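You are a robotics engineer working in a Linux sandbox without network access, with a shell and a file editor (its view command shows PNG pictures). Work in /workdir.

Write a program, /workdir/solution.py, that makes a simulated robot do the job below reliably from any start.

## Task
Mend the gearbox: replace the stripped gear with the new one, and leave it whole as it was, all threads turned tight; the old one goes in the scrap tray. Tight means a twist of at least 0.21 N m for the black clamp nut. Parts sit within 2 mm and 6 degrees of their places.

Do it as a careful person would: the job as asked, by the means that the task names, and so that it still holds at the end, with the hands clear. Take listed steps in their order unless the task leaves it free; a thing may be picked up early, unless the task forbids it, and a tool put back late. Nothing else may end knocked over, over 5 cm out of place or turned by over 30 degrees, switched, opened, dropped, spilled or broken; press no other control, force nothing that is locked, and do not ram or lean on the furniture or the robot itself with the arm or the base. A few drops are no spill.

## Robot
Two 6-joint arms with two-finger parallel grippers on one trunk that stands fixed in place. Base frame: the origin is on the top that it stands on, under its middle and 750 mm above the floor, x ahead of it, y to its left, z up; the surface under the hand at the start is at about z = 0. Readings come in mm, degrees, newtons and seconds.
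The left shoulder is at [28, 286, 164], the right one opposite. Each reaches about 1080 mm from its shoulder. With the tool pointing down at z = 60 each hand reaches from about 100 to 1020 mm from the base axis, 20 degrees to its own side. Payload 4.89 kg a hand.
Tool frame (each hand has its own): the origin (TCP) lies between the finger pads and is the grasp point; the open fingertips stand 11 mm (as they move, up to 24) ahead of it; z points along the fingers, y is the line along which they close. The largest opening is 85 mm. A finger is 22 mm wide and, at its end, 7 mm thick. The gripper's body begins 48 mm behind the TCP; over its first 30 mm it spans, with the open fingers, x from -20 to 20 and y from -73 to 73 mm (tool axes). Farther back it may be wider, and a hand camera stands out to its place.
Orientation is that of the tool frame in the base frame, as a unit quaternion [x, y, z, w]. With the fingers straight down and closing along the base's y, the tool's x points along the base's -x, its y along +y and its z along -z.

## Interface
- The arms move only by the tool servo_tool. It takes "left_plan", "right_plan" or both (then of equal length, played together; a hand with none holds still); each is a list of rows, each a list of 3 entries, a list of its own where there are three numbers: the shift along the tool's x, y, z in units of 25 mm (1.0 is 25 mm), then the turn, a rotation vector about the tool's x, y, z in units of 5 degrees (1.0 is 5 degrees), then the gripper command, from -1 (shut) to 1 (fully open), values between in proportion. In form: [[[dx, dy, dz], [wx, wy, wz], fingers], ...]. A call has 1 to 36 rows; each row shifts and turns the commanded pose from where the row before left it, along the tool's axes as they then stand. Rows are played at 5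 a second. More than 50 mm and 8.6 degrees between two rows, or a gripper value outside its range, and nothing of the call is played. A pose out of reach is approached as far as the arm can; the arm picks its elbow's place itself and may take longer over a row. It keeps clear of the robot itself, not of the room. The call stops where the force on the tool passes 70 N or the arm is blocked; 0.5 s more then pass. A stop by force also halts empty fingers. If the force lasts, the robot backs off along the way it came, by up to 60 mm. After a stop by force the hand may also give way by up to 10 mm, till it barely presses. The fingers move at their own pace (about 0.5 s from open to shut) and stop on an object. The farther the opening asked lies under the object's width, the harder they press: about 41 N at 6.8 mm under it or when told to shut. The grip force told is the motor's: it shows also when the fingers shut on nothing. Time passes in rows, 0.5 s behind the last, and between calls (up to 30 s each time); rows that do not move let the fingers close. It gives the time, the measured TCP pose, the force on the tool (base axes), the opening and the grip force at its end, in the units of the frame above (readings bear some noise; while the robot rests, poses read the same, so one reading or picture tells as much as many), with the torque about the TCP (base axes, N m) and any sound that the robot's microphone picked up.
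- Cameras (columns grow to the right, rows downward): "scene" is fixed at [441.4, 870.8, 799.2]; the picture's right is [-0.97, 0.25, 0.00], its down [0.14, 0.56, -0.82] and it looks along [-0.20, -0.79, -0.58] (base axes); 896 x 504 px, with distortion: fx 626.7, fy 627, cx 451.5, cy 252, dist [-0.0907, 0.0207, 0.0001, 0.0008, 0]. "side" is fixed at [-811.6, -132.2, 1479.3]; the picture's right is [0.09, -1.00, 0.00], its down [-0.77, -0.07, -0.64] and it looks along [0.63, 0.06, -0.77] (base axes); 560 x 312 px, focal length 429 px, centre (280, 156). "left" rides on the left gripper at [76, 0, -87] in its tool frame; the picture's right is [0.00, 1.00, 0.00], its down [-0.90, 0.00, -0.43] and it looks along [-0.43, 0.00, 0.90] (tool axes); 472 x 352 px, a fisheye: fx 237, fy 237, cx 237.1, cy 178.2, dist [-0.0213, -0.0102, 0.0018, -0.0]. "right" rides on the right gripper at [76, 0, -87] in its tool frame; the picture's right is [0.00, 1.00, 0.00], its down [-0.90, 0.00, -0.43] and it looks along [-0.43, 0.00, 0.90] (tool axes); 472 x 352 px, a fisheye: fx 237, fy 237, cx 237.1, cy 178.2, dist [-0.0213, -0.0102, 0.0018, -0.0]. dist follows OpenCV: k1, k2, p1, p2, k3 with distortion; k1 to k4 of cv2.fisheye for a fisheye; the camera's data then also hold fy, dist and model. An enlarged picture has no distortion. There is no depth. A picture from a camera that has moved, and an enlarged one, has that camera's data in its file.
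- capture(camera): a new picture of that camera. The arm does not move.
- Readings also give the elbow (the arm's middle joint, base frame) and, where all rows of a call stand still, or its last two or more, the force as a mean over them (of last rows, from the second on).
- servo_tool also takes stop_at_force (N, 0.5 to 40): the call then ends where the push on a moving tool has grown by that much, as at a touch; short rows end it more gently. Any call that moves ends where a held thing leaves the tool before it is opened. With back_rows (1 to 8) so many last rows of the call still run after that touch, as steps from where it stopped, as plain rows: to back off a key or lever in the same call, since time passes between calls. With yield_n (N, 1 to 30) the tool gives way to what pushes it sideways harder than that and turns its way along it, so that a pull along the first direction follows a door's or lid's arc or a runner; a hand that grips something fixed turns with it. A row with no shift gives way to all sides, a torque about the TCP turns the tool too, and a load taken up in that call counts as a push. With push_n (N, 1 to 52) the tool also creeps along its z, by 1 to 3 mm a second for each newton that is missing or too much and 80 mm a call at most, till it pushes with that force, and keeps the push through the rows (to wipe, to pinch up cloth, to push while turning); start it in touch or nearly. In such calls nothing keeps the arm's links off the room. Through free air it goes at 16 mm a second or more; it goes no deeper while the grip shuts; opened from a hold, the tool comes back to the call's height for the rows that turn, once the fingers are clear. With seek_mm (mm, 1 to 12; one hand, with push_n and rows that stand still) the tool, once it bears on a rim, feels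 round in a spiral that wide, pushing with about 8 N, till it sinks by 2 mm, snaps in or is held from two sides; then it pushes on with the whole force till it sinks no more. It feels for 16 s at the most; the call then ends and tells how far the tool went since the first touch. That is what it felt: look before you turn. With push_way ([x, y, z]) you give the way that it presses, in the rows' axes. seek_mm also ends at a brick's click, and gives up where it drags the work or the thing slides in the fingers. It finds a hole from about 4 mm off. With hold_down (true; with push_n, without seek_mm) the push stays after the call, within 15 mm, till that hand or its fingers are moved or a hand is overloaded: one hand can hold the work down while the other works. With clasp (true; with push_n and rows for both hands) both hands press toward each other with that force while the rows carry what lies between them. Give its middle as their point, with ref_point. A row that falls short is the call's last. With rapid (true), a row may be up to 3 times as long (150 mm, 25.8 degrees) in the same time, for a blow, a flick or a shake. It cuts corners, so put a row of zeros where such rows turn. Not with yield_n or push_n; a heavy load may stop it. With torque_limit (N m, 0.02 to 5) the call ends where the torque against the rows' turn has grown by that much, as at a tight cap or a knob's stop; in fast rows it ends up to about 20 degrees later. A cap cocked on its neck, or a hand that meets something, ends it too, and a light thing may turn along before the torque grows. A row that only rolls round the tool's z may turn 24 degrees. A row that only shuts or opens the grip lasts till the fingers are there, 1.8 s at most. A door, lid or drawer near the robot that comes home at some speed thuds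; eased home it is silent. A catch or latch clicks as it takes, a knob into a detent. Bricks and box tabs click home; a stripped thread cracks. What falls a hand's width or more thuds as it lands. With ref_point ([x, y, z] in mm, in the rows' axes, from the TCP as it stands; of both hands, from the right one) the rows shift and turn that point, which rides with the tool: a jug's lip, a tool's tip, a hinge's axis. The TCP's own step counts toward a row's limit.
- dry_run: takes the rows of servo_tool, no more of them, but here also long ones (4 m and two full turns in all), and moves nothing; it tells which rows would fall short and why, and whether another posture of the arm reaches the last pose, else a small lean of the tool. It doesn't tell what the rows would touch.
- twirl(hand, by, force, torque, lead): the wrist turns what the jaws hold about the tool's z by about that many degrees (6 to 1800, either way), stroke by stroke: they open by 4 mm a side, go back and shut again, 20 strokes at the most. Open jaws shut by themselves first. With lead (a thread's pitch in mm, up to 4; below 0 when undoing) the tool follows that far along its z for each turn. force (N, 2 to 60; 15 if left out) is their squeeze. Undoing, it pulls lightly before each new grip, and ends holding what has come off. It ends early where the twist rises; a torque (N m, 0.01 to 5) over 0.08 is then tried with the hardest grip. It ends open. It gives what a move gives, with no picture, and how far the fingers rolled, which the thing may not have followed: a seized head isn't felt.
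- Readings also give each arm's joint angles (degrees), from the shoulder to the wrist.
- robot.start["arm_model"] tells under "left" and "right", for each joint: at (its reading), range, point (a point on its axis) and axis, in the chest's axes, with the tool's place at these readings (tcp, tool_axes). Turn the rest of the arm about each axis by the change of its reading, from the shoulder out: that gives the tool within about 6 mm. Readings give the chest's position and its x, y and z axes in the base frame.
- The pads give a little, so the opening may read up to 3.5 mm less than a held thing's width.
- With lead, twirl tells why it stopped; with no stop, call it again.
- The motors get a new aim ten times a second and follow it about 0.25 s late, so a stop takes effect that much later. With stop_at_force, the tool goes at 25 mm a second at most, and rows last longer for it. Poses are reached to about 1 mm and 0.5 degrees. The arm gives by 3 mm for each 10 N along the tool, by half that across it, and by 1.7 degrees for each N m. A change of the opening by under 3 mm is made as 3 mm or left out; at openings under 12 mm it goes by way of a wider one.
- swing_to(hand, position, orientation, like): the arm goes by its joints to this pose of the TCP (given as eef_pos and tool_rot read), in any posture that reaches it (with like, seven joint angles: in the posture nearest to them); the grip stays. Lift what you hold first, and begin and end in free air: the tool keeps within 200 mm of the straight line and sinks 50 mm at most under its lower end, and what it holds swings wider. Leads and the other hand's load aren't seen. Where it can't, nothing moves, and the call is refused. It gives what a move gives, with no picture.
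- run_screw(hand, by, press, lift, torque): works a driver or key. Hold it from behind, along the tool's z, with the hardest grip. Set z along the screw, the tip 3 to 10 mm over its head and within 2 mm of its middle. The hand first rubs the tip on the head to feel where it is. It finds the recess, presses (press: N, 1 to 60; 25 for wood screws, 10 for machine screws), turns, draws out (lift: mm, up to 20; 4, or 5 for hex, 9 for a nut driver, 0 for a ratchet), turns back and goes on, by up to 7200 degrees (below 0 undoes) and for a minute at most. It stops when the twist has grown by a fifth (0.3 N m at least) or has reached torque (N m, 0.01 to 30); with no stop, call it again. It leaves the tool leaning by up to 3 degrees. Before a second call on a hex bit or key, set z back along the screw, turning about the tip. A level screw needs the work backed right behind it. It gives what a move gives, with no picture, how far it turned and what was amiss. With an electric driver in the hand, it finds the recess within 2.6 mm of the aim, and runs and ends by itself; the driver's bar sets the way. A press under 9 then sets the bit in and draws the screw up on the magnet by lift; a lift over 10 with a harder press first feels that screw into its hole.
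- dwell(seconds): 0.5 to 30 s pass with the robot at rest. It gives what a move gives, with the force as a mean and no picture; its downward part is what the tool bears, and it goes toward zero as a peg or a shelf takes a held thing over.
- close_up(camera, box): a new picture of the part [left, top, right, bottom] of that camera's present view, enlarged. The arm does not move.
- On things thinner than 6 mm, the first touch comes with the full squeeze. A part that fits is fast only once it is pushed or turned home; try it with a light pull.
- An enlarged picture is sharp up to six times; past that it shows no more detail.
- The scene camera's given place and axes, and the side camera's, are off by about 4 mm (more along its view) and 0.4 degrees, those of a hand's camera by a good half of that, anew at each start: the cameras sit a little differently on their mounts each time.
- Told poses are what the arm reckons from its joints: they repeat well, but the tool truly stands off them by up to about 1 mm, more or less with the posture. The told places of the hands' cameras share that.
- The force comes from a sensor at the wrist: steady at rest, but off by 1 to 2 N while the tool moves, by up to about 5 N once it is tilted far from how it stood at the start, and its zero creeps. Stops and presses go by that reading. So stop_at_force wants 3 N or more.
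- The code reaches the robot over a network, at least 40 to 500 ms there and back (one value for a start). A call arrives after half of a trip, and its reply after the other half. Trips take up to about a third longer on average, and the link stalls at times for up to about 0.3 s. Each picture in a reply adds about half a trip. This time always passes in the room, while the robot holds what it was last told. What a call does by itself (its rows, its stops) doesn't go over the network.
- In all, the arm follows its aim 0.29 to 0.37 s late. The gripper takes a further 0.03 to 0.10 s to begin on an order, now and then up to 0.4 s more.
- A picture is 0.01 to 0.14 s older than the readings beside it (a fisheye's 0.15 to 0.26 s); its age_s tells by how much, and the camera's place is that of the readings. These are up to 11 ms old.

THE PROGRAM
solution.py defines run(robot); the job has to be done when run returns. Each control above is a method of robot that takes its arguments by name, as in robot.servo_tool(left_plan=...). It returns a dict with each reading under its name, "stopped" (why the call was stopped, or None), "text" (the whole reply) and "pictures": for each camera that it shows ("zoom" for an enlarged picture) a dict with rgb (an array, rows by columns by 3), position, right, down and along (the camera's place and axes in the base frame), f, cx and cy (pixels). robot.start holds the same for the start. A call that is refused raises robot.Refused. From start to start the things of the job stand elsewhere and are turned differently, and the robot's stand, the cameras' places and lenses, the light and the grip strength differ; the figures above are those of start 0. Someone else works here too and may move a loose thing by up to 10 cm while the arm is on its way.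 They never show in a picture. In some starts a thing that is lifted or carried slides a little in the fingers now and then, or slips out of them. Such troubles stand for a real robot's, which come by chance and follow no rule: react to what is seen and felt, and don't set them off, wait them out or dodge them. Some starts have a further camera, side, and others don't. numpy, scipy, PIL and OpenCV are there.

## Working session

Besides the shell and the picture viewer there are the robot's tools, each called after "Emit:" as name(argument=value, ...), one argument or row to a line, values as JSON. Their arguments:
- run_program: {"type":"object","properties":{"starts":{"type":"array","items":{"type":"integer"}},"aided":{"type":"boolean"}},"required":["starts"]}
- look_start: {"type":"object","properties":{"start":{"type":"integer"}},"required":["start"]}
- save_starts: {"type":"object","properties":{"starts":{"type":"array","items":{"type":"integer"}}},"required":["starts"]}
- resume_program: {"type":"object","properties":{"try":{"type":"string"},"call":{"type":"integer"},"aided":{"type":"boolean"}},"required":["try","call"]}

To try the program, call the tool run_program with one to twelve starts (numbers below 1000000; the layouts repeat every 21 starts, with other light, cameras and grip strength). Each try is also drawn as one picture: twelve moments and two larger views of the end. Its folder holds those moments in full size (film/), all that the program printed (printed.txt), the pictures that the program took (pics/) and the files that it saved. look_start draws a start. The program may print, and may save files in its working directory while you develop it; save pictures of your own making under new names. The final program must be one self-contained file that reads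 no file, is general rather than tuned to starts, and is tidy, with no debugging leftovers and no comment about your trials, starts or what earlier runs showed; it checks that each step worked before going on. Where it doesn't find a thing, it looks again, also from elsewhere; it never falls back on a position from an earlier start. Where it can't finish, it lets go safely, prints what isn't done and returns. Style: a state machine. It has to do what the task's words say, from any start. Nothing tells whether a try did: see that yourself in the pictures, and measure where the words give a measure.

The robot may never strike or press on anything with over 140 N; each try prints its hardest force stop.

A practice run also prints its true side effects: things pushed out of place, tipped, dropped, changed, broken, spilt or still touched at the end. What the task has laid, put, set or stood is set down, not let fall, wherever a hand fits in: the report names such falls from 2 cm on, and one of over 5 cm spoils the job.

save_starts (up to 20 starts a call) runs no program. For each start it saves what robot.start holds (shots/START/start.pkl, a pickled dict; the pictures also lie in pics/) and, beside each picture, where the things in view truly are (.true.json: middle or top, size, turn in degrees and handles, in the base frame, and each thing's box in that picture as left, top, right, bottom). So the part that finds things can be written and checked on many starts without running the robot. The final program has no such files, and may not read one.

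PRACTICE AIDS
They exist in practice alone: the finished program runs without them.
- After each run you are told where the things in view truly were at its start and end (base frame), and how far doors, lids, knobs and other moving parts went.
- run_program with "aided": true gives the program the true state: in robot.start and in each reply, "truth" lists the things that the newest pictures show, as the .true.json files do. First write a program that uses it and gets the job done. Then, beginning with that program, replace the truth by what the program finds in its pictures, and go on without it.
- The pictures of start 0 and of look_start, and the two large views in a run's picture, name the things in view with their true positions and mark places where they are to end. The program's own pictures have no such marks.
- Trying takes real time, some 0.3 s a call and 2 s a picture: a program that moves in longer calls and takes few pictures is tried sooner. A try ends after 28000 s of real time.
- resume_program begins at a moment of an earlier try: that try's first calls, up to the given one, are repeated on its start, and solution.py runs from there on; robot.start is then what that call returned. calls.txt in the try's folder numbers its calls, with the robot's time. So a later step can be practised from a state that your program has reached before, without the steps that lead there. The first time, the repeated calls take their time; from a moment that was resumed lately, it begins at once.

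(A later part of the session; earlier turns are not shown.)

```bash
cd /workdir && cat src/i_job.py
```

```text
# ---------------------------------------------------------------------------------------------- the job

SNUG, TIGHT, TIGHT_ENOUGH = 0.12, 0.30, 0.25
THREAD_LENGTH, MOST_TURNS = 5.8, 12
STEEPEST_LEAN, TIPPED, RELAY_COST = 45, 8, 150.0
MOST_SETBACKS_IN_A_ROW, MOST_STEPS = 10, 400


class Mender:
    """The state machine. Each state is a method that checks its own result and returns the next state."""

    def __init__(self, robot):
        self.robot, self.hands = robot, [Hand(robot, "left"), Hand(robot, "right")]
        self.bench, self.room = Bench(), Room()
        self.planner = Planner(self.hands, self.room)
        self.eyes = Eyes(self.bench, self.room, self.planner)
        self.hand = self.hands[0]
        self.part = self.goal = self.grasp = self.target = self.taker = self.missing = None
        self.surveyed = self.tight = self.giving_up = False
        self.nut_height = 0.0
        self.setbacks = self.seating_tries = 0

    def run(self):
        state, steps_left = self.survey, MOST_STEPS
        while state and steps_left:
            try:
                state = state()
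            except (Trouble, self.robot.Refused) as trouble:
                print(f"{state.__name__}: {trouble}")
                self.missing = getattr(trouble, "thing", self.missing)
                self.setbacks += 1
                state = self.recover
            steps_left -= 1
            if self.setbacks >= MOST_SETBACKS_IN_A_ROW or steps_left < 15:
                self.giving_up, steps_left = True, min(steps_left, 15)
        self.leave_off()

    # ---- getting to know the table

    def survey(self):
        """Looks over the table from high above; after a setback from other places."""
        for hand in self.hands:
            hand.move(raised(hand.aim, max(420 - hand.aim[2, 3], 0)))
        aside = 35 * (self.setbacks % 5)
        for hand in sorted(self.hands, key=lambda hand: hand.side * hand.aim[1, 3]):
            for x, y, yaw in ((470, 200 + aside, 90), (300 + aside, 130, 0), (300 + aside, 350 + aside, 0)):
                tool = pointing_down([x, y * hand.side, 440], yaw * hand.side, 25)
                self.planner.make_way(hand, [tool])
                self.planner.travel(hand, tool)
                self.eyes.overlook(hand)
        return self.identify

    def identify(self):
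        """Picks the things of the job out of the overviews and takes a closer look at them."""
        bench, eyes = self.bench, self.eyes
        scrap = red_tray(eyes.overviews, [300, 0], (380, 900))
        if scrap is None:
            raise Trouble("the scrap tray is not to be seen")
        cases, trays = eyes.guesses(bench.case), eyes.guesses(bench.spares)[:3 + 2 * self.setbacks]
        bench.scrap.pose, bench.spares.pose = scrap, trays[0]
        bench.move_case(cases[0])
        self.planner.things = bench.standing
        self.room.update(bench.standing())
        for tray in trays:
            if eyes.find(bench.new, raised(tray, bench.TRAY_FLOOR), tries=2):
                bench.spares.pose, bench.new.place = tray, "table"
                break
        else:
            raise Trouble("the new gear is not to be seen")
        if not any(eyes.find(bench.case, guess) for guess in cases):
            raise Trouble("the gearbox is not to be seen")
        self.room.update(bench.standing())
        self.surveyed, self.setbacks = True, 0
        return self.choose

    def search(self):
        """Finds a thing again that was moved or has fallen."""
        thing, bench, eyes = self.missing, self.bench, self.eyes
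        if not isinstance(thing, Part):
            found = eyes.find(thing, thing.pose)
        else:
            stood_upright = thing.place in ("table", "scrap") and self.setbacks < 3
            thing.place = "lost"
            aside = 170 * heading(100.0 * self.setbacks) * (self.setbacks > 3)
            found = (stood_upright and eyes.find(thing, thing.pose, 2)) or eyes.seek(thing, thing.pose[:3, 3] + aside)
            if found:
                bench.sort_in(thing)
        if not found:
            raise Trouble(f"the {thing.name} is not to be seen")
        self.missing = None
        return self.choose

    # ---- deciding

    def choose(self):
        """Picks the next part to move and where it goes."""
        bench = self.bench
        astray = [part for part in bench.parts if part.place in ("lost", "askew")]
        if self.giving_up or not self.undone():
            return self.withdraw
        if self.missing:
            return self.search
        if astray:
            self.part, self.goal = astray[-1], "table"
            if self.part.place == "lost":
                self.missing = self.part
                return self.search
        elif bench.old.place == "scrap":
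            self.part = next((part for part in bench.parts[2:] if part.place != "case"), bench.nut)
            self.goal = "case"
        else:
            self.part = bench.inside()[-1] if bench.old.place == "case" else bench.old
            self.goal = "scrap" if self.part is bench.old else "table"
        return self.approach

    def undone(self):
        bench = self.bench
        return ([f"the {bench.old.name} is not in the scrap tray"] * (bench.old.place != "scrap")
                + [f"the {part.name} is not in its place" for part in bench.parts[2:] if part.place != "case"]
                + ["the clamp nut has not been tightened"] * (not self.tight))

    def targets(self):
        """The poses in which the part may end."""
        if self.goal == "case":
            return self.bench.seats(self.part)
        spots = [(0, 0)] + [(x, y) for x in (-20, 20) for y in (-12, 12)]
        return [self.bench.scrap.pose @ upright([x, y, self.bench.TRAY_FLOOR], yaw)
                for x, y in spots for yaw in range(0, 360, 60)]

    def stations(self, tool):
        """The poses that a hand passes to put a part down."""
        return [stood_off(tool, self.part.stand_off)] * (self.goal == "case") + [hovering(tool), tool]

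    def delivery(self, hand, grasp):
        """The cost of bringing the part straight to its goal by this grasp."""
        part, planner = self.part, self.planner
        if self.goal == "table":
            return 0.0
        if self.goal == "case" and abs(grasp.lean) > part.most_lean:
            return np.inf
        ends = np.array([self.stations(target @ grasp.tool) for target in self.targets()])
        costs = planner.costs(hand, ends, finger_balls(part.width + 14))
        return (costs + planner.effort(hand, part.pose @ grasp.tool, ends[:, -1])).min()

    def relay(self):
        """The cost of bringing the part to its goal by way of the table, and the hand that takes it on from there."""
        part = self.part
        yaws = part.grasp_yaws[::1 if part is self.bench.cover else 5]
        grasps = [part.grasp(yaw, lean) for yaw in yaws for lean in range(-STEEPEST_LEAN, STEEPEST_LEAN + 1, 15)]
        costs = [min(self.delivery(hand, grasp) for grasp in grasps) for hand in self.hands]
        return RELAY_COST * (1 + 2 * part.relays) + min(costs), self.hands[np.argmin(costs)]

    def drawbacks(self, grasps):
        """Rates grasps: the best come straight down, across the cover, and with room for the fingers."""
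        part, clutter, costs = self.part, self.bench.clutter(self.part), []
        for grasp in grasps:
            tool = part.pose @ grasp.tool
            cramped = 0 if part.place == "case" else max(3 - finger_room(tool, grasp.width, clutter), 0)
            lengthwise = abs(grasp.tool[0, 0]) if part is self.bench.cover else 0
            costs.append(1.5 * abs(grasp.lean) + 180 - tilt_of(tool) + 10 * lengthwise + 40 * cramped)
        return np.array(costs)

    def plan(self, hands):
        """Chooses the hand and its grasp. Where no hand reaches both ends, the part goes by way of the table."""
        part, planner = self.part, self.planner
        grasps = part.grasps(part.most_lean if part.place == "case" else STEEPEST_LEAN)
        if not grasps:
            raise Trouble(f"the {part.name} cannot be taken as it lies")
        tools = np.array([part.pose @ grasp.tool for grasp in grasps])
        drawbacks, relay, least = self.drawbacks(grasps), self.relay(), np.inf
        for hand in hands:
            costs = drawbacks + planner.costs(hand, [[tool, hovering(tool)] for tool in tools], finger_balls(50))
            costs += planner.effort(hand, hand.aim, tools) + 12 * (not hand.calibrated) + 4 * (hand.aim[2, 3] > 400)
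            if self.goal == "table" and len(hands) > 1:
                places, place_costs = self.parking_places(part.pose)
                costs += (place_costs + self.access(hand, places)).min()
            for index in np.argsort(costs):
                if costs[index] >= least:
                    break
                direct = self.delivery(hand, grasps[index])
                cost, taker = (direct, None) if direct < relay[0] else relay
                if costs[index] + cost < least:
                    least, self.hand, self.grasp, self.taker = costs[index] + cost, hand, grasps[index], taker
        if least == np.inf:
            raise Trouble(f"no hand reaches the {part.name}")
        return part.pose @ self.grasp.tool

    # ---- taking a part

    def approach(self):
        """Hovers over the part and measures it."""
        tool = self.plan(self.hands)
        self.hand.spread = WIDE_OPEN
        self.planner.make_way(self.hand, [hovering(tool), tool])
        self.planner.travel(self.hand, hovering(tool))
        if self.part.place != "askew":
            self.eyes.sight(self.hand, self.part)
        return self.take

    def take(self):
        """Comes down around the part and shuts the fingers on it."""
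        hand, part, bench = self.hand, self.part, self.bench
        tool = self.plan([hand])
        if apart(tool, hand.aim) > 6 or length(turn_of(inverse(tool) @ hand.aim)) > 8:
            self.planner.make_way(hand, [hovering(tool), tool])
            self.planner.travel(hand, hovering(tool))
        top = max(part.pose[2, 3] + part.size[2], {"case": 88, "askew": 100}.get(part.place, 0))
        way = unit(UP - tool[2, 1] * tool[:3, 1])
        clear = shift(*way * (top + 8 - part.pose[2, 3] - part.bite))
        hand.spread = self.grasp.width + 12
        hand.move(clear @ tool, 30)
        if part.place == "table":
            self.eyes.sight(hand, part)
            tool = part.pose @ self.grasp.tool
        hand.settle(clear @ tool, (0.6, 0.6, 1.0))
        blocked = hand.feel(tool, 6, 5) and length((hand.tool - tool)[:3, 3]) > 2
        if blocked or not hand.grip(part, self.grasp.width):
            self.planner.failed.append((hand, tool))
            if self.setbacks > 1:
                part.place = "lost"
            raise Trouble(f"the fingers did not get hold of the {part.name}")
        self.seating_tries = 0
        if part is bench.nut and apart(part.pose, bench.seats(part)[0]) < 3:
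            self.target, self.tight, self.nut_height = bench.seats(part)[0], False, part.pose[2, 3] - part.seat[2]
            return self.run_down if self.goal == "case" else self.unscrew
        return self.lift

    def thread_holds(self):
        """Pulls lightly at the nut."""
        return self.hand.feel(raised(self.hand.aim, 3), 3, 1)

    def turn_nut(self, roll, **options):
        """Rolls the wrist to an angle while following the thread. Tells whether the twist stopped it."""
        start = self.hand.posture().roll[0]
        stopped = self.hand.roll(roll - start, (roll - start) / 360, **options)
        self.nut_height -= (self.hand.posture().roll[0] - start) / 360
        return stopped

    def regrip(self, roll):
        """Lets go of the nut and takes it again with the wrist at another angle. Gives the twist read in between."""
        hand, nut = self.hand, self.bench.nut
        height = nut.seat[2] + np.clip(self.nut_height, 0, THREAD_LENGTH) + nut.grasp(0).tool[2, 3]
        point = [*hand.tool[:2, 3], height]
        hand.set_fingers(nut.width + 8)
        hand.roll(roll - hand.posture().roll[0])
        hand.settle(pointing_down(point, yaw_of(hand.aim) + 180), (0.7, 0.7, 1.2))
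        idle = hand.twist
        hand.set_fingers(SHUT)
        return idle

    def unscrew(self):
        low, high = self.planner.roll_range(self.hand, self.hand.aim)
        while self.nut_height < MOST_TURNS:
            self.turn_nut(low)
            if not self.thread_holds():
                return self.lift
            self.regrip(high)
        raise Trouble("the nut does not come off")

    def lift(self):
        hand, part = self.hand, self.part
        if part.place == "table":
            hand.move(hovering(hand.aim), 25)
        elif not hand.draw_up(max(HOVER_HEIGHT, hand.aim[2, 3] + 20)):
            raise Trouble(f"the {part.name} is stuck")
        part.place = "hand"
        return self.carry

    def carry(self):
        """Decides what becomes of the held part."""
        if self.hand.holds_by_foot and not self.giving_up:
            return self.hand_over
        if self.taker or self.missing or self.giving_up or self.seating_tries >= 3:
            self.goal = "table"
        return self.aim if self.goal == "case" else self.set_down

    def hand_over(self):
        """Passes a part that is held by its foot to the other hand, which takes it by its top."""
        giver, part, planner = self.hand, self.part, self.planner
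        taker, back = planner.other(giver), shift(z=-HANDOVER_GAP)
        self.eyes.sight_load(giver)
        across = bearing(inverse(giver.hold)[:3, 1])
        yaws = sorted(part.grasp_yaws, key=lambda yaw: abs(wrap(yaw - across, 180)))[:2]
        taker.spread = part.width + 12
        pose, grasp = planner.meeting(giver, [part.grasp(yaw) for yaw in yaws])
        planner.make_way(giver, [pose @ inverse(giver.hold)])
        planner.travel(giver, pose @ inverse(giver.hold))
        self.eyes.sight_load(giver)
        part.pose = giver.tool @ giver.hold
        tool = part.pose @ grasp.tool
        planner.travel(taker, tool @ back)
        blocked = taker.feel(tool, 5, 5) and length((taker.tool - tool)[:3, 3]) > 4
        if blocked or not taker.grip(part, grasp.width):
            taker.move(tool @ back, 15)
            raise Trouble(f"the {taker.name} hand did not get hold of the {part.name}")
        self.hand = taker
        giver.let_go()
        giver.move(giver.aim @ back, 15)
        return self.carry

    # ---- putting a part down

    def pick_target(self, targets, costs=0.0):
        """Of poses for the held part, the one that the hand gets to best."""
        hand = self.hand
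        ends = np.array([self.stations(target @ inverse(hand.hold)) for target in targets])
        costs = costs + self.planner.costs(hand, ends, finger_balls(self.part.width + 14))
        costs += self.planner.effort(hand, hand.aim, ends[:, -1])
        if costs.min() == np.inf:
            self.goal = "table"
            raise Trouble(f"the {hand.name} hand reaches no place for the {self.part.name}")
        self.planner.make_way(hand, ends[costs.argmin()])
        return targets[costs.argmin()]

    def parking_places(self, here, taker=None):
        """Poses for the part on bare table, well clear of all else, and their drawbacks."""
        part, spots = self.part, self.room.floor[::2, ::2].reshape(-1, 3)
        spots = spots[(self.room.bare_radius(spots) > 40) & (length(spots - here[:3, 3]) < 600) & (spots[:, 0] > 70)]
        yaws = yaw_of(here) + np.arange(0, 360, 30 if part is self.bench.cover else 90)
        poses = np.array([upright(spot, yaw) for spot in spots for yaw in yaws]).reshape(-1, 4, 4)
        footprint = riding(poses, np.vstack([part.balls(), [0, 0, 10, 38]]))
        room = np.min([self.room.bare_radius(footprint[..., :3])]
                      + [thing.level_distance(footprint[..., :3]) for thing in self.bench.standing()], 0)
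        room = (room - footprint[..., 3]).min(1)
        costs = length(poses[:, :2, 3] - here[:2, 3]) / 35 + 0.4 * np.maximum(45 - room, 0) + 1e6 * (room < 10)
        if taker:
            distance = length((poses[:, :3, 3] - shoulder_of(taker.side))[:, :2])
            costs += 1e6 * ((distance < 270) | (distance > 850))
        best = [index for index in np.argsort(costs)[:120 * len(yaws)] if costs[index] < 1e6]
        if not best:
            raise Trouble(f"there is no free place for the {part.name}")
        return poses[best], costs[best] + (self.access(taker, poses[best]) if taker else 0)

    def access(self, hand, poses):
        """What it costs a hand to reach straight down to each of these poses."""
        tools = [[pointing_down(pose[:3, 3] + height * UP) for height in (35, HOVER_HEIGHT)] for pose in poses]
        return np.minimum(self.planner.costs(hand, tools, finger_balls(50)), RELAY_COST)

    def set_down(self):
        """Lowers the held part onto the table or into the scrap tray until it stands."""
        hand, part, bench = self.hand, self.part, self.bench
        if self.goal == "scrap":
            targets = self.targets()
            self.target = self.pick_target(targets, np.array([0.5 * apart(t, bench.scrap.pose) for t in targets]))
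        else:
            places, costs = self.parking_places(hand.aim @ hand.hold, self.taker)
            if hand.holds_by_foot:
                places = places @ shift(z=part.size[2]) @ turn(x=180)
            self.target = self.pick_target(places, costs)
        self.planner.travel(hand, hovering(self.target @ inverse(hand.hold)))
        if self.eyes.sight_load(hand) > TIPPED:
            return self.carry
        if self.goal == "scrap":
            self.eyes.sight_scrap_tray(hand, self.target)
        tool = self.target @ inverse(hand.hold)
        touched = hand.feel(raised(tool, 10), 5, 5) or hand.feel(raised(tool, -9), 4)
        if not touched or self.height() > min(7 + 4 * self.setbacks, 22):
            self.planner.failed += [(hand, tool)] * 2
            raise Trouble(f"the {part.name} did not come to stand where it should")
        return self.release

    def release(self):
        """Lets go, draws back and sees that the part stands where it should."""
        hand, part = self.hand, self.part
        hand.let_go()
        part.pose, part.place, part.relays = self.target, self.goal, part.relays + bool(self.taker)
        hand.move(hovering(hand.aim), 30)
        hand.set_fingers(WIDE_OPEN)
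        if hand.calibrated:
            self.eyes.sight(hand, part)
        elif not self.eyes.find(part, part.pose):
            raise Missing(part)
        self.setbacks = 0
        return self.choose

    # ---- building up

    def aim(self):
        """Measures the gearbox and the held part, and brings the part over its seat."""
        hand = self.hand
        target = self.pick_target(self.targets())
        self.planner.travel(hand, stood_off(target @ inverse(hand.hold), self.part.stand_off))
        if self.eyes.sight_load(hand) > TIPPED:
            return self.carry
        self.eyes.sight_case(hand)
        self.target = min(self.targets(), key=lambda seat: abs(wrap(yaw_of(seat) - yaw_of(target))))
        hand.move(hovering(self.target @ inverse(hand.hold)), 30)
        return self.seat

    def height(self):
        """How far the held part is above its target."""
        return (self.hand.tool @ self.hand.hold)[2, 3] - self.target[2, 3]

    def sink(self):
        """Lowers the held part as far as it goes; where it catches on a shaft's edge, a firmer push follows."""
        hand = self.hand
        for _ in range(3):
            if not hand.feel(raised(hand.aim, -self.height() - 9), 5):
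                raise Trouble(f"nothing was felt under the {self.part.name}")
            caught = self.height()
            if caught < 9:
                return
            hand.feel(raised(hand.aim, -5), 9, 1)
            if self.height() > caught - 1:
                return

    def seat(self):
        """Lowers the part onto its shaft, feeling for the hole and turning teeth into mesh where need be."""
        hand, part, bench = self.hand, self.part, self.bench
        self.seating_tries += 1
        entry = {bench.new: 87, bench.output: 90, bench.cover: 98, bench.nut: 87}[part] - part.seat[2]
        above = raised(self.target @ inverse(hand.hold), entry + 5)
        hand.feel(above, 6, 5)
        hand.settle(above)
        self.sink()
        if part is bench.nut:
            return self.catch_thread
        if self.height() > 13:
            hand.press([hand.aim] * 3, 6, seek_mm=3)
            self.sink()
        for angle in (1, -2, 3, -4) if part is bench.cover else (4, -8, 12):
            if 4 < self.height() < 13:
                held = hand.aim @ hand.hold
                turns = np.linspace(0, angle, abs(angle) + 1)[1:]
                hand.press([held @ turn(z=by) @ inverse(hand.hold) for by in turns], 4)
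        if 1.2 < self.height() <= 4:
            hand.press([hand.aim] * 2, 6)
        if self.height() > 4:
            raise Trouble(f"the {part.name} did not go home")
        return self.release

    def catch_thread(self):
        hand, nut = self.hand, self.part
        if not self.thread_holds():
            hand.feel(raised(hand.aim, -8), 4)
            hand.press([hand.aim] * 3, 8, seek_mm=4)
            if not self.thread_holds():
                raise Trouble("the nut did not catch its thread")
        hand.follow([raised(hand.aim, -1)])
        nut.pose, nut.place, self.nut_height = self.target, "case", THREAD_LENGTH
        return self.run_down

    def run_down(self):
        """Screws the nut down stroke by stroke until it feels snug."""
        low, high = self.planner.roll_range(self.hand, self.hand.aim)
        while self.nut_height > THREAD_LENGTH - MOST_TURNS:
            if self.turn_nut(high, torque_limit=SNUG):
                return self.tighten
            self.regrip(low)
        raise Trouble("the nut does not run down")

    def tighten(self):
        """Turns on in small steps until the wrist reads a twist well over the one asked for."""
        hand, twists = self.hand, []
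        low, high = self.planner.roll_range(hand, hand.aim)
        idle = self.regrip(max(min(hand.posture().roll[0], high - 70), low))
        while len(twists) < 17:
            hand.roll(4)
            twists.append(hand.twist - idle)
            if (len(twists) > 1 and min(twists[-2:]) > TIGHT) or (len(twists) > 9 and np.median(twists[-5:]) > TIGHT_ENOUGH):
                self.tight = True
                return self.release
            if len(twists) > 5 and np.median(twists[-3:]) < 0.7 * SNUG:
                return self.run_down
        raise Trouble("the nut does not get tight")

    # ---- setbacks and ending

    def recover(self):
        """Gets the hand clear after a setback and takes up the work as the bench now stands."""
        hand = self.hand
        if self.setbacks > 1:
            self.planner.failed.append((hand, hand.aim))
        if hand.load and hand.load.place != "hand":
            hand.let_go()
        if not hand.draw_up(HOVER_HEIGHT) and hand.load:
            hand.load.pose, hand.load.place = hand.tool @ hand.hold, "lost"
            return self.recover
        if not hand.load:
            hand.set_fingers(WIDE_OPEN)
        if self.missing is self.bench.case:
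            hand.calibrated = False
        if self.part and self.part.place == "askew":
            self.part.place = "lost"
        if hand.load:
            return self.carry
        if not self.surveyed and not self.giving_up:
            return self.survey
        return self.choose if self.missing or self.setbacks % 2 else self.withdraw

    def withdraw(self):
        """Takes the hands up and out of the way, for a fresh start or for good."""
        for hand in self.hands:
            if hand.aim[2, 3] < 400:
                rests = self.planner.rests(hand)
                rest = rests[self.planner.failures(hand, rests).argmin()]
                self.planner.make_way(hand, [rest])
                self.planner.travel(hand, rest)
        return self.choose if self.undone() and not self.giving_up else None

    def leave_off(self):
        """Puts down what a hand may still hold, and tells how the job stands."""
        for hand in self.hands:
            if hand.load:
                hand.feel(raised(hand.aim, -hand.aim[2, 3]), 4, 5)
                hand.let_go()
                hand.draw_up(HOVER_HEIGHT)
        print("Not done: " + "; ".join(self.undone()) + "." if self.undone() else "The gearbox is mended.")


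def run(robot):
    Mender(robot).run()
```

```bash
cd /workdir && cat src/f_hand.py src/g_plan.py
```

```text
# ---------------------------------------------------------------------------------------------- hands

WIDE_OPEN, SHUT = 85.0, 0.0


class Trouble(Exception):
    """A step did not go as planned."""


class Missing(Trouble):
    """A thing is not where it was thought to be."""

    def __init__(self, thing):
        super().__init__(f"the {thing.name} is not where it was expected")
        self.thing = thing


def between(start, goal, pace=45.0, roll=0.0, count=None):
    """Poses a row apart from start to goal. Of the ways round the tool's axis it takes the one nearest to roll."""
    tilt = turn_of(tipping(start[:3, 2], goal[:3, 2]))
    twist = roll + wrap(yaw_of(inverse(turn(*tilt) @ start) @ goal) - roll)
    way = goal[:3, 3] - start[:3, 3]
    count = count or int(max(length(way) / pace, np.hypot(length(tilt), twist) / 8.3)) + 1
    facing_only = shift(*-start[:3, 3]) @ start
    return [shift(*start[:3, 3] + share * way) @ turn(*share * tilt) @ facing_only @ turn(z=share * twist)
            for share in np.arange(1, count + 1) / count]


def subdivided(start, track, pace):
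    return [pose for before, after in zip([start, *track], track) for pose in between(before, after, pace)]


def raised(pose, by):
    return shift(z=by) @ pose


def finger_balls(opening):
    return np.vstack([rod([0, side * (opening / 2 + 12), -40], [0, side * opening / 2, fingertip(opening) - 11], 11, 4)
                      for side in (1, -1)])


def finger_room(tool, width, points):
    """How far points stay from fingers that come down on something this wide."""
    x, y, z = carried(inverse(tool), points).T
    behind = fingertip(width) - z
    return np.max([np.abs(x) - 11, np.abs(y) - width / 2 - 14 - 0.3 * behind, -behind], 0).min()


class Hand:
    """One arm with its gripper and camera. `aim` is the commanded pose of the tool and `tool` the measured one."""

    def __init__(self, robot, name):
        self.robot, self.name, self.side = robot, name, 1 if name == "left" else -1
        self.read(robot.start)
        self.aim, self.spread = self.tool, min(self.opening, WIDE_OPEN)
        self.load = self.hold = None
        self.mount_error, self.calibrated = np.eye(4), False
        self.lens = self.view_of(robot.start["pictures"][name])

    def read(self, reply):
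        self.tool = shift(*reply[f"{self.name}_eef_pos"])
        self.tool[:3, :3] = Rotation.from_quat(reply[f"{self.name}_tool_rot"]).as_matrix()
        self.opening = reply[f"{self.name}_opening"]
        self.force = np.array(reply[f"{self.name}_wrist_force"])
        self.twist = reply[f"{self.name}_wrist_torque"][2]

    @property
    def holds_by_foot(self):
        return self.hold[2, 2] > 0

    def posture(self, tool=None):
        return Posture(self.side, (self.aim if tool is None else tool)[None])

    def roll_between(self, start, end):
        return (self.posture(end).roll - self.posture(start).roll)[0]

    def through(self, *corners):
        """A track from the aim that rests for a row at each corner, and does not roll the wrist past its end."""
        track = [self.aim]
        for corner in corners:
            if not np.allclose(corner, track[-1], atol=0.01):
                track += between(track[-1], corner, roll=self.roll_between(track[-1], corner)) + [corner]
        return track[1:-1] or [corners[-1]]

    def rows(self, track):
        steps = [inverse(before) @ after for before, after in zip([self.aim, *track], track)]
        fingers = min(self.spread / WIDE_OPEN * 2 - 1, 1.0)
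        return {f"{self.name}_plan": [[np.round(step[:3, 3] / 25, 6).tolist(), np.round(turn_of(step) / 5, 6).tolist(),
                                       fingers] for step in steps]}

    def can_follow(self, track):
        sparse = track[::-(len(track) // 36 + 1)][::-1]
        return "fall short" not in self.robot.dry_run(**self.rows(sparse))["text"]

    def follow(self, track, **options):
        """Plays a track of poses, one to a row. Tells whether the call was stopped on the way."""
        for first in range(0, len(track), 36):
            start, rows = self.aim, track[first:first + 36]
            reply = self.robot.servo_tool(**self.rows(rows), **options)
            self.read(reply)
            stopped = reply["stopped"]
            self.aim = self.tool if stopped or "push_n" in options else rows[-1]
            if stopped and "row's line" in stopped:
                self.aim = min(subdivided(start, rows, 0.2), key=lambda pose: length(pose[:3, 3] - self.tool[:3, 3]))
            if self.load and self.spread == SHUT and self.opening < 3:
                self.lose_load(start)
            if stopped:
                return True
        return False

    def retrace(self, track):
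        """Goes a few rows back along a track on which it was stopped."""
        nearest = np.argmin([length((pose - self.aim)[:3, 3]) + length(turn_of(inverse(pose) @ self.aim))
                             for pose in track])
        self.follow(track[max(nearest - 3, 0):max(nearest, 1)][::-1])

    def lose_load(self, start):
        """Notes that the held part has fallen, a little way back from where the hand has stopped."""
        part, back = self.load, (start - self.tool)[:3, 3]
        point = (self.tool @ self.hold)[:3, 3] + unit(back) * min(length(back) / 2, 50)
        part.pose, part.place, self.load = shift(*point[:2]), "lost", None
        raise Trouble(f"the {part.name} slipped out of the fingers")

    def grip(self, part, width):
        """Shuts the fingers on a part; opens them again if what they close on is not as wide as it should be."""
        self.set_fingers(SHUT)
        if abs(self.opening - width) > 3:
            self.set_fingers(max(self.opening, width) + 12)
            return False
        self.load, self.hold = part, inverse(self.tool) @ part.pose
        self.hold[1, 3] = 0
        return True

    def let_go(self):
        self.set_fingers(self.opening + 12)
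        self.load = None

    def go(self, track):
        if self.follow(track + track[-1:]):
            raise Trouble(f"the {self.name} arm was stopped on its way")

    def move(self, goal, pace=45.0):
        self.go(between(self.aim, goal, pace))

    def feel(self, goal, force, pace=2.0):
        """Moves until something resists; tells whether it did."""
        return self.follow(between(self.aim, goal, pace) + [goal], stop_at_force=force)

    def press(self, track, force, **options):
        self.follow(track, push_n=force, push_way=np.round(-self.aim[2, :3], 4).tolist(), **options)

    def roll(self, angle, advance=0.0, **options):
        count = int(abs(angle) / 23.5) + 1
        shares = np.arange(1, count + 1) / count
        return self.follow([self.aim @ upright(share * advance * UP, share * angle) for share in shares], **options)

    def draw_up(self, height):
        """Rises gently to a height; where something catches, eases off and wiggles. Tells whether it got there."""
        for wiggle in (2, -4, 4, -2):
            if self.aim[2, 3] > height - 1 or not self.feel(raised(self.aim, height - self.aim[2, 3]), 5, 5):
                return True
            for _ in range(5):
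                if self.force[2] < -4.5:
                    self.move(raised(self.aim, -2))
            self.roll(wiggle)
        return False

    def set_fingers(self, spread):
        self.spread = spread
        self.follow([self.aim])

    def settle(self, goal, within=(0.25, 0.25, 1.0)):
        """Brings the tool in free air closer to a nearby goal than the arm's least step, by small detours."""
        for _ in range(5):
            off, turned = self.tool[:3, 3] - self.aim[:3, 3], turn_of(inverse(self.aim) @ self.tool)
            self.aim = shift(*off - off.clip(-0.3, 0.3)) @ self.aim @ turn(*turned - turned.clip(-0.2, 0.2))
            miss = self.tool[:3, 3] - goal[:3, 3]
            wide = np.abs(miss) > within
            if not wide.any() and length(turn_of(inverse(goal) @ self.tool)) < 0.5:
                return
            self.go([shift(*-2 * np.sign(miss) * wide) @ goal, goal])

    def tips(self):
        """The fingers and their load, as balls in the tool frame."""
        if not self.load:
            return finger_balls(self.spread)
        return np.vstack([finger_balls(self.opening), riding(self.hold[None], self.load.balls())[0]])

    def body(self, tools=None):
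        """The whole arm as balls, at its aim or at each of several tool poses."""
        tools = self.aim[None] if tools is None else tools
        return np.hstack([Posture(self.side, tools).whole, riding(tools, self.tips())])

    def view_of(self, picture):
        view = View(picture, self.mount_error, self.tool, self.opening)
        view.screens = self.load.screens(self.tool @ self.hold) if self.load else []
        return view

    def look(self):
        return self.view_of(self.robot.capture(camera=self.name)["pictures"][self.name])

    def look_at(self, point, half):
        """An enlarged picture of what lies within `half` of a point."""
        local = carried(inverse(self.lens.told) @ self.lens.tool @ inverse(self.tool), point)
        size = np.array(self.lens.rgb.shape[1::-1])
        reach = int(np.clip(self.lens.data["f"] * np.arctan(half / length(local)), 30, size[1] / 2))
        centre = np.clip(self.lens.pixels(local), reach, size - reach).astype(int)
        box = np.concatenate([centre - reach, centre + reach]).tolist()
        return self.view_of(self.robot.close_up(camera=self.name, box=box)["pictures"]["zoom"])


# ---------------------------------------------------------------------------------------------- planning

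HOVER_HEIGHT, HANDOVER_GAP, ARM_GAP = 152.0, 70.0, 22.0


def hovering(tool):
    return raised(tool, max(HOVER_HEIGHT - tool[2, 3], 0.0))


def stood_off(tool, by):
    """A hovering pose drawn back so that the camera looks past a held part."""
    return shift(*-by * unit(tool[:3, 0] * [1, 1, 0])) @ hovering(tool)


class Planner:
    """Chooses poses and ways that keep the arms clear of each other, of the mast and of what is on the table.

    A pose has two margins: `firm` to the robot and the known things, which has to be positive, and `loose` to the
    space that was not seen free, which is only preferred.
    """

    def __init__(self, hands, room):
        self.hands, self.room, self.things = hands, room, list
        self.failed, self.bumps = [], []

    def other(self, hand):
        return next(other for other in self.hands if other is not hand)

    def rests(self, hand):
        """Poses high up in which an idle arm can wait."""
        poses = []
        for swing, reach in itertools.product(hand.side * np.array([15.0, 0.0, 35.0, -20.0]), (400, 320)):
            point = shoulder_of(hand.side) + reach * heading(swing) + 134 * heading(swing - 90 * hand.side)
            poses.append(pointing_down([*point[:2], 650], swing))
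        return np.array(poses)[self.margins(hand, np.array(poses), hand.tips())[0] > 0]

    def margins(self, hand, tools, tips, travelling=True):
        """For each pose the firm margin (but for the other arm), each ball's loose margin, and the balls."""
        posture, tips = Posture(hand.side, tools), riding(tools, tips)
        balls = np.hstack([posture.whole, tips])
        checked = balls if travelling else posture.whole
        firm = [posture.slack, gap(np.hstack([posture.end, tips]), posture.root) - ARM_GAP,
                gap(balls[:, posture.root.shape[1]:], MAST) - 6, gap(posture.root, MAST) + 15,
                (balls[..., 0] - balls[..., 3]).min(1) - self.room.back,
                (posture.end[..., 2] - posture.end[..., 3]).min(1) - 8]
        firm += [3 * ((thing.distance(checked[:, 3:, :3]) - checked[:, 3:, 3]).min(1) - 4) for thing in self.things()]
        firm += [length(tools[:, :3, 3] - point) - 60 for who, point in self.bumps if who is hand]
        behind = (posture.root[:, :5, 0] - posture.root[:, :5, 3]).min(1) - self.room.open_behind
        return np.min(firm, 0), np.column_stack([self.room.gaps(checked[:, posture.root.shape[1]:]), behind]), balls

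    def costs(self, hand, options, tips, travelling=False):
        """Rates options, each a row of poses that the hand has to take. What can't be done costs without end."""
        options = np.asarray(options)
        shape = options.shape[:2]
        firm, loose, balls = self.margins(hand, options.reshape(-1, 4, 4), tips, travelling)
        firm, loose = firm.reshape(shape).min(1), loose.min(1).reshape(shape)
        balls, other = balls.reshape(*shape, -1, 4)[firm > 0], self.other(hand)
        if len(balls):
            apart_by = [gap(balls, arm).min(1) - ARM_GAP for arm in other.body(self.rests(other))]
            firm[firm > 0] = np.minimum(firm[firm > 0], np.max(apart_by, 0))
        cost = np.maximum(30 - firm, 0) + (0.5 * np.maximum(20 - loose, 0) + 2 * np.maximum(5 - loose, 0)).sum(1)
        return np.where(firm > 0, cost + 100 * self.failures(hand, options).sum(1), np.inf)

    def failures(self, hand, tools):
        """How often the hand has come to grief at each of these poses."""
        return sum(((np.abs(tools - pose) < [0.25, 0.25, 0.1, 15]).all((-2, -1))
                    for who, pose in self.failed if who is hand), np.zeros(tools.shape[:-2]))

    def effort(self, hand, start, goals):
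        """Roughly the seconds that it takes to get to each of the goals."""
        goals = np.asarray(goals)
        rolls = Posture(hand.side, goals).roll - hand.posture(start).roll
        return np.maximum(np.abs(rolls) / 40, length(goals[:, :3, 3] - start[:3, 3]) / 220)

    def make_way(self, hand, poses):
        """Sends the other arm to rest where it is in the way of these poses."""
        other = self.other(hand)
        ends, way = hand.body(np.array([hand.aim, *poses])), hand.body(np.array(next(self.ways(hand, poses[0]))))
        rests = np.array([other.aim] * int(other.aim[2, 3] > 410) + list(self.rests(other)))
        room = [min(gap(ends, arm).min(), 70) + 0.2 * min(gap(way, arm).min(), 70) for arm in other.body(rests)]
        rest = rests[np.argmax(room - np.arange(len(rests)) - 20 * self.failures(other, rests))]
        if not np.allclose(rest, other.aim, atol=1):
            self.travel(other, rest)

    def ways(self, hand, goal):
        """Tracks from the hand's aim to a goal, the lowest and shortest first."""
        shoulder = shoulder_of(hand.side)

        def lifted(pose, height):
            away = (carried(pose, -WRIST * UP) - shoulder) * [1, 1, 0]
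            pull = max(length(away) - 90 - np.sqrt(790 ** 2 - (height + 80) ** 2), 0)
            return shift(*(height - pose[2, 3]) * UP - pull * unit(away)) @ pose

        def round_shoulder(start, end, bulge):
            swings = np.linspace(hand.posture(start).swing[0], hand.posture(end).swing[0], 5)
            frames = [upright(shoulder, swing) for swing in swings]
            first, last = (inverse(frames[k]) @ pose @ shift(z=-WRIST) for k, pose in ((0, start), (-1, end)))
            wrists = between(first, last, roll=hand.roll_between(start, end), count=4)
            return [frame @ shift(x=bulge) @ wrist @ shift(z=WRIST) for frame, wrist in zip(frames[1:-1], wrists)]

        yield hand.through(goal)
        ends = (hand.aim, goal)
        heights = sorted({round(pose[2, 3]) for pose in ends} | {200, 260, 330, 420})
        for height in [height for height in heights if min(pose[2, 3] for pose in ends) - 1 < height < 500]:
            start, end = (pose if height < pose[2, 3] + 5 else lifted(pose, height) for pose in ends)
            middle = between(start, end, roll=hand.roll_between(start, end), count=2)[0]
            yield hand.through(start, end, goal)
            yield hand.through(start, shift(x=70) @ middle, end, goal)
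            for bulge in (0, 70):
                yield hand.through(start, *round_shoulder(start, end, bulge), end, goal)

    def shortfall(self, hand, track):
        """How much room a track lacks. It need not have more than there is at its ends."""
        firm, loose, balls = self.margins(hand, np.array([hand.aim, *subdivided(hand.aim, track, 16)]), hand.tips())
        firm = np.minimum(firm, gap(balls, self.other(hand).body()) - ARM_GAP)
        lack = np.maximum(2 * (min(0, firm[0] - 1, firm[-1] - 1) - firm),
                          (np.minimum(12, loose[[0, -1]].min(0) - 3) - loose).max(1))
        return np.linalg.norm(np.maximum(lack, 0), 4)

    def eased(self, hand, track):
        """Bends a track here and there for as long as that gives it more room; gives its shortfall and the track."""
        least, chance = self.shortfall(hand, track), np.random.default_rng(len(self.failed))
        along = np.arange(1, len(track) + 1) / len(track)
        for _ in range(120):
            bump = np.sqrt(along * (1 - along)) * np.exp(-((along - chance.random()) / chance.uniform(0.1, 0.5)) ** 2)
            push = chance.normal(0, [30, 30, 30, 15]) * chance.uniform(0.3, 2)
            bent = [shift(*share * push[:3]) @ pose @ turn(z=share * push[3]) for share, pose in zip(bump, track)]
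            shortfall = self.shortfall(hand, bent)
            if shortfall < least:
                least, track = shortfall, bent
            if not least:
                break
        return least, subdivided(hand.aim, track, 49)

    def free_way(self, hand, goal):
        """A track to the goal that the arm can follow. A little less room will do once other plans have failed."""
        tight = []
        for track in self.ways(hand, goal):
            shortfall = self.shortfall(hand, track)
            if shortfall:
                tight.append((shortfall, track))
            elif hand.can_follow(track):
                return track
        best, allowed = None, min(8 + 3 * len(self.failed), 35)
        for _, track in sorted(tight, key=lambda entry: entry[0])[:4]:
            shortfall, track = self.eased(hand, track)
            if shortfall < allowed and hand.can_follow(track):
                best, allowed = track, shortfall
            if not allowed:
                break
        return best

    def travel(self, hand, goal):
        """Takes a hand to a pose in free air."""
        start, track = hand.aim, self.free_way(hand, goal)
        if track and not hand.follow(track + track[-1:]):
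            return
        if track:
            self.bumps.append((hand, hand.aim[:3, 3]))
            hand.retrace([start, *track])
        self.failed += [(hand, goal), (self.other(hand), self.other(hand).aim)]
        raise Trouble(f"the {hand.name} arm found no free way")

    def meeting(self, giver, grasps):
        """A pose in the air for the giver's load, and the grasp by which the other hand can take it there."""
        taker = self.other(giver)
        places = itertools.product((200, 280, 360), (-80, 0, 80), (220, 380), range(0, 360, 30), range(0, 360, 90))
        options = [(upright(point, yaw) @ turn(y=90) @ turn(z=roll), grasp)
                   for *point, yaw, roll in places for grasp in grasps]
        giving = np.array([pose @ inverse(giver.hold) for pose, _ in options])
        taking = np.array([pose @ grasp.tool for pose, grasp in options])
        firm = gap(Posture(giver.side, giving).whole, Posture(taker.side, taking).whole) - 50
        costs = 0.05 * giving[:, 2, 3]
        for (hand, tools), back in itertools.product(((giver, giving), (taker, taking)), (0, HANDOVER_GAP)):
            tools = tools @ shift(z=-back)
            margin, loose, _ = self.margins(hand, tools, hand.tips())
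            firm = np.minimum(firm, margin)
            costs += np.maximum(30 - loose.min(1), 0) + 100 * self.failures(hand, tools)
        if firm.max() <= 0:
            raise Trouble("the hands have no room to meet")
        return options[np.where(firm > 0, costs + np.maximum(80 - firm, 0), np.inf).argmin()]

    def roll_range(self, hand, tool):
        """The widest span of wrist angles through which the hand can roll at a pose."""
        rolls = np.linspace(3 - ROLL_LIMIT, ROLL_LIMIT - 3, 45)
        tools = np.array([tool @ turn(z=roll) for roll in rolls - hand.posture(tool).roll])
        firm, loose, balls = self.margins(hand, tools, finger_balls(40), travelling=False)
        free = np.minimum(firm, gap(balls, self.other(hand).body()) - ARM_GAP) > 0
        for needed in (8, -10, -np.inf):
            spans = ndimage.label(free & (loose.min(1) > needed))[0]
            span = rolls[spans == 1 + np.bincount(spans, minlength=2)[1:].argmax()]
            if len(span) > 14 or (len(span) > 4 and needed == -np.inf):
                return span[0], span[-1]
        raise Trouble(f"the {hand.name} hand has no room to turn")
```

```bash
cd /workdir && cat runs/028_start247/printed.txt; grep -n "steps farther" runs/028_start247/log.txt | head; cat st.sh; grep -c "leant" runs/028*/log.txt; grep -c "blocked" runs/028*/log.txt
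```

```text
set_down: the cover slipped out of the fingers
set_down: the output gear slipped out of the fingers
tighten: row 1 steps farther than a row can; nothing moved
approach: the clamp nut is not where it was expected
The gearbox is mended.
611:343/672 PRINT tighten: row 1 steps farther than a row can; nothing moved
#!/bin/bash
# st.sh run_start from to : log lines between call numbers
f=$(ls -d /workdir/runs/${1/_/_start})/log.txt
awk -F/ -v a=$2 -v b=$3 '$1+0>=a && $1+0<=b' $f | sed 's/   */ /g; s/stop_at_force/saf/' | sed "s#head pan.*\]##" | cut -c1-${4:-230}
runs/028_start234/log.txt:0
runs/028_start235/log.txt:0
runs/028_start236/log.txt:0
runs/028_start237/log.txt:0
runs/028_start238/log.txt:0
runs/028_start239/log.txt:0
runs/028_start240/log.txt:0
runs/028_start241/log.txt:0
runs/028_start244/log.txt:0
runs/028_start245/log.txt:0
runs/028_start246/log.txt:0
runs/028_start247/log.txt:0
runs/028_start234/log.txt:0
runs/028_start235/log.txt:0
runs/028_start236/log.txt:0
runs/028_start237/log.txt:0
runs/028_start238/log.txt:0
runs/028_start239/log.txt:0
runs/028_start240/log.txt:0
runs/028_start241/log.txt:0
runs/028_start244/log.txt:0
runs/028_start245/log.txt:0
runs/028_start246/log.txt:0
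runs/028_start247/log.txt:0
```

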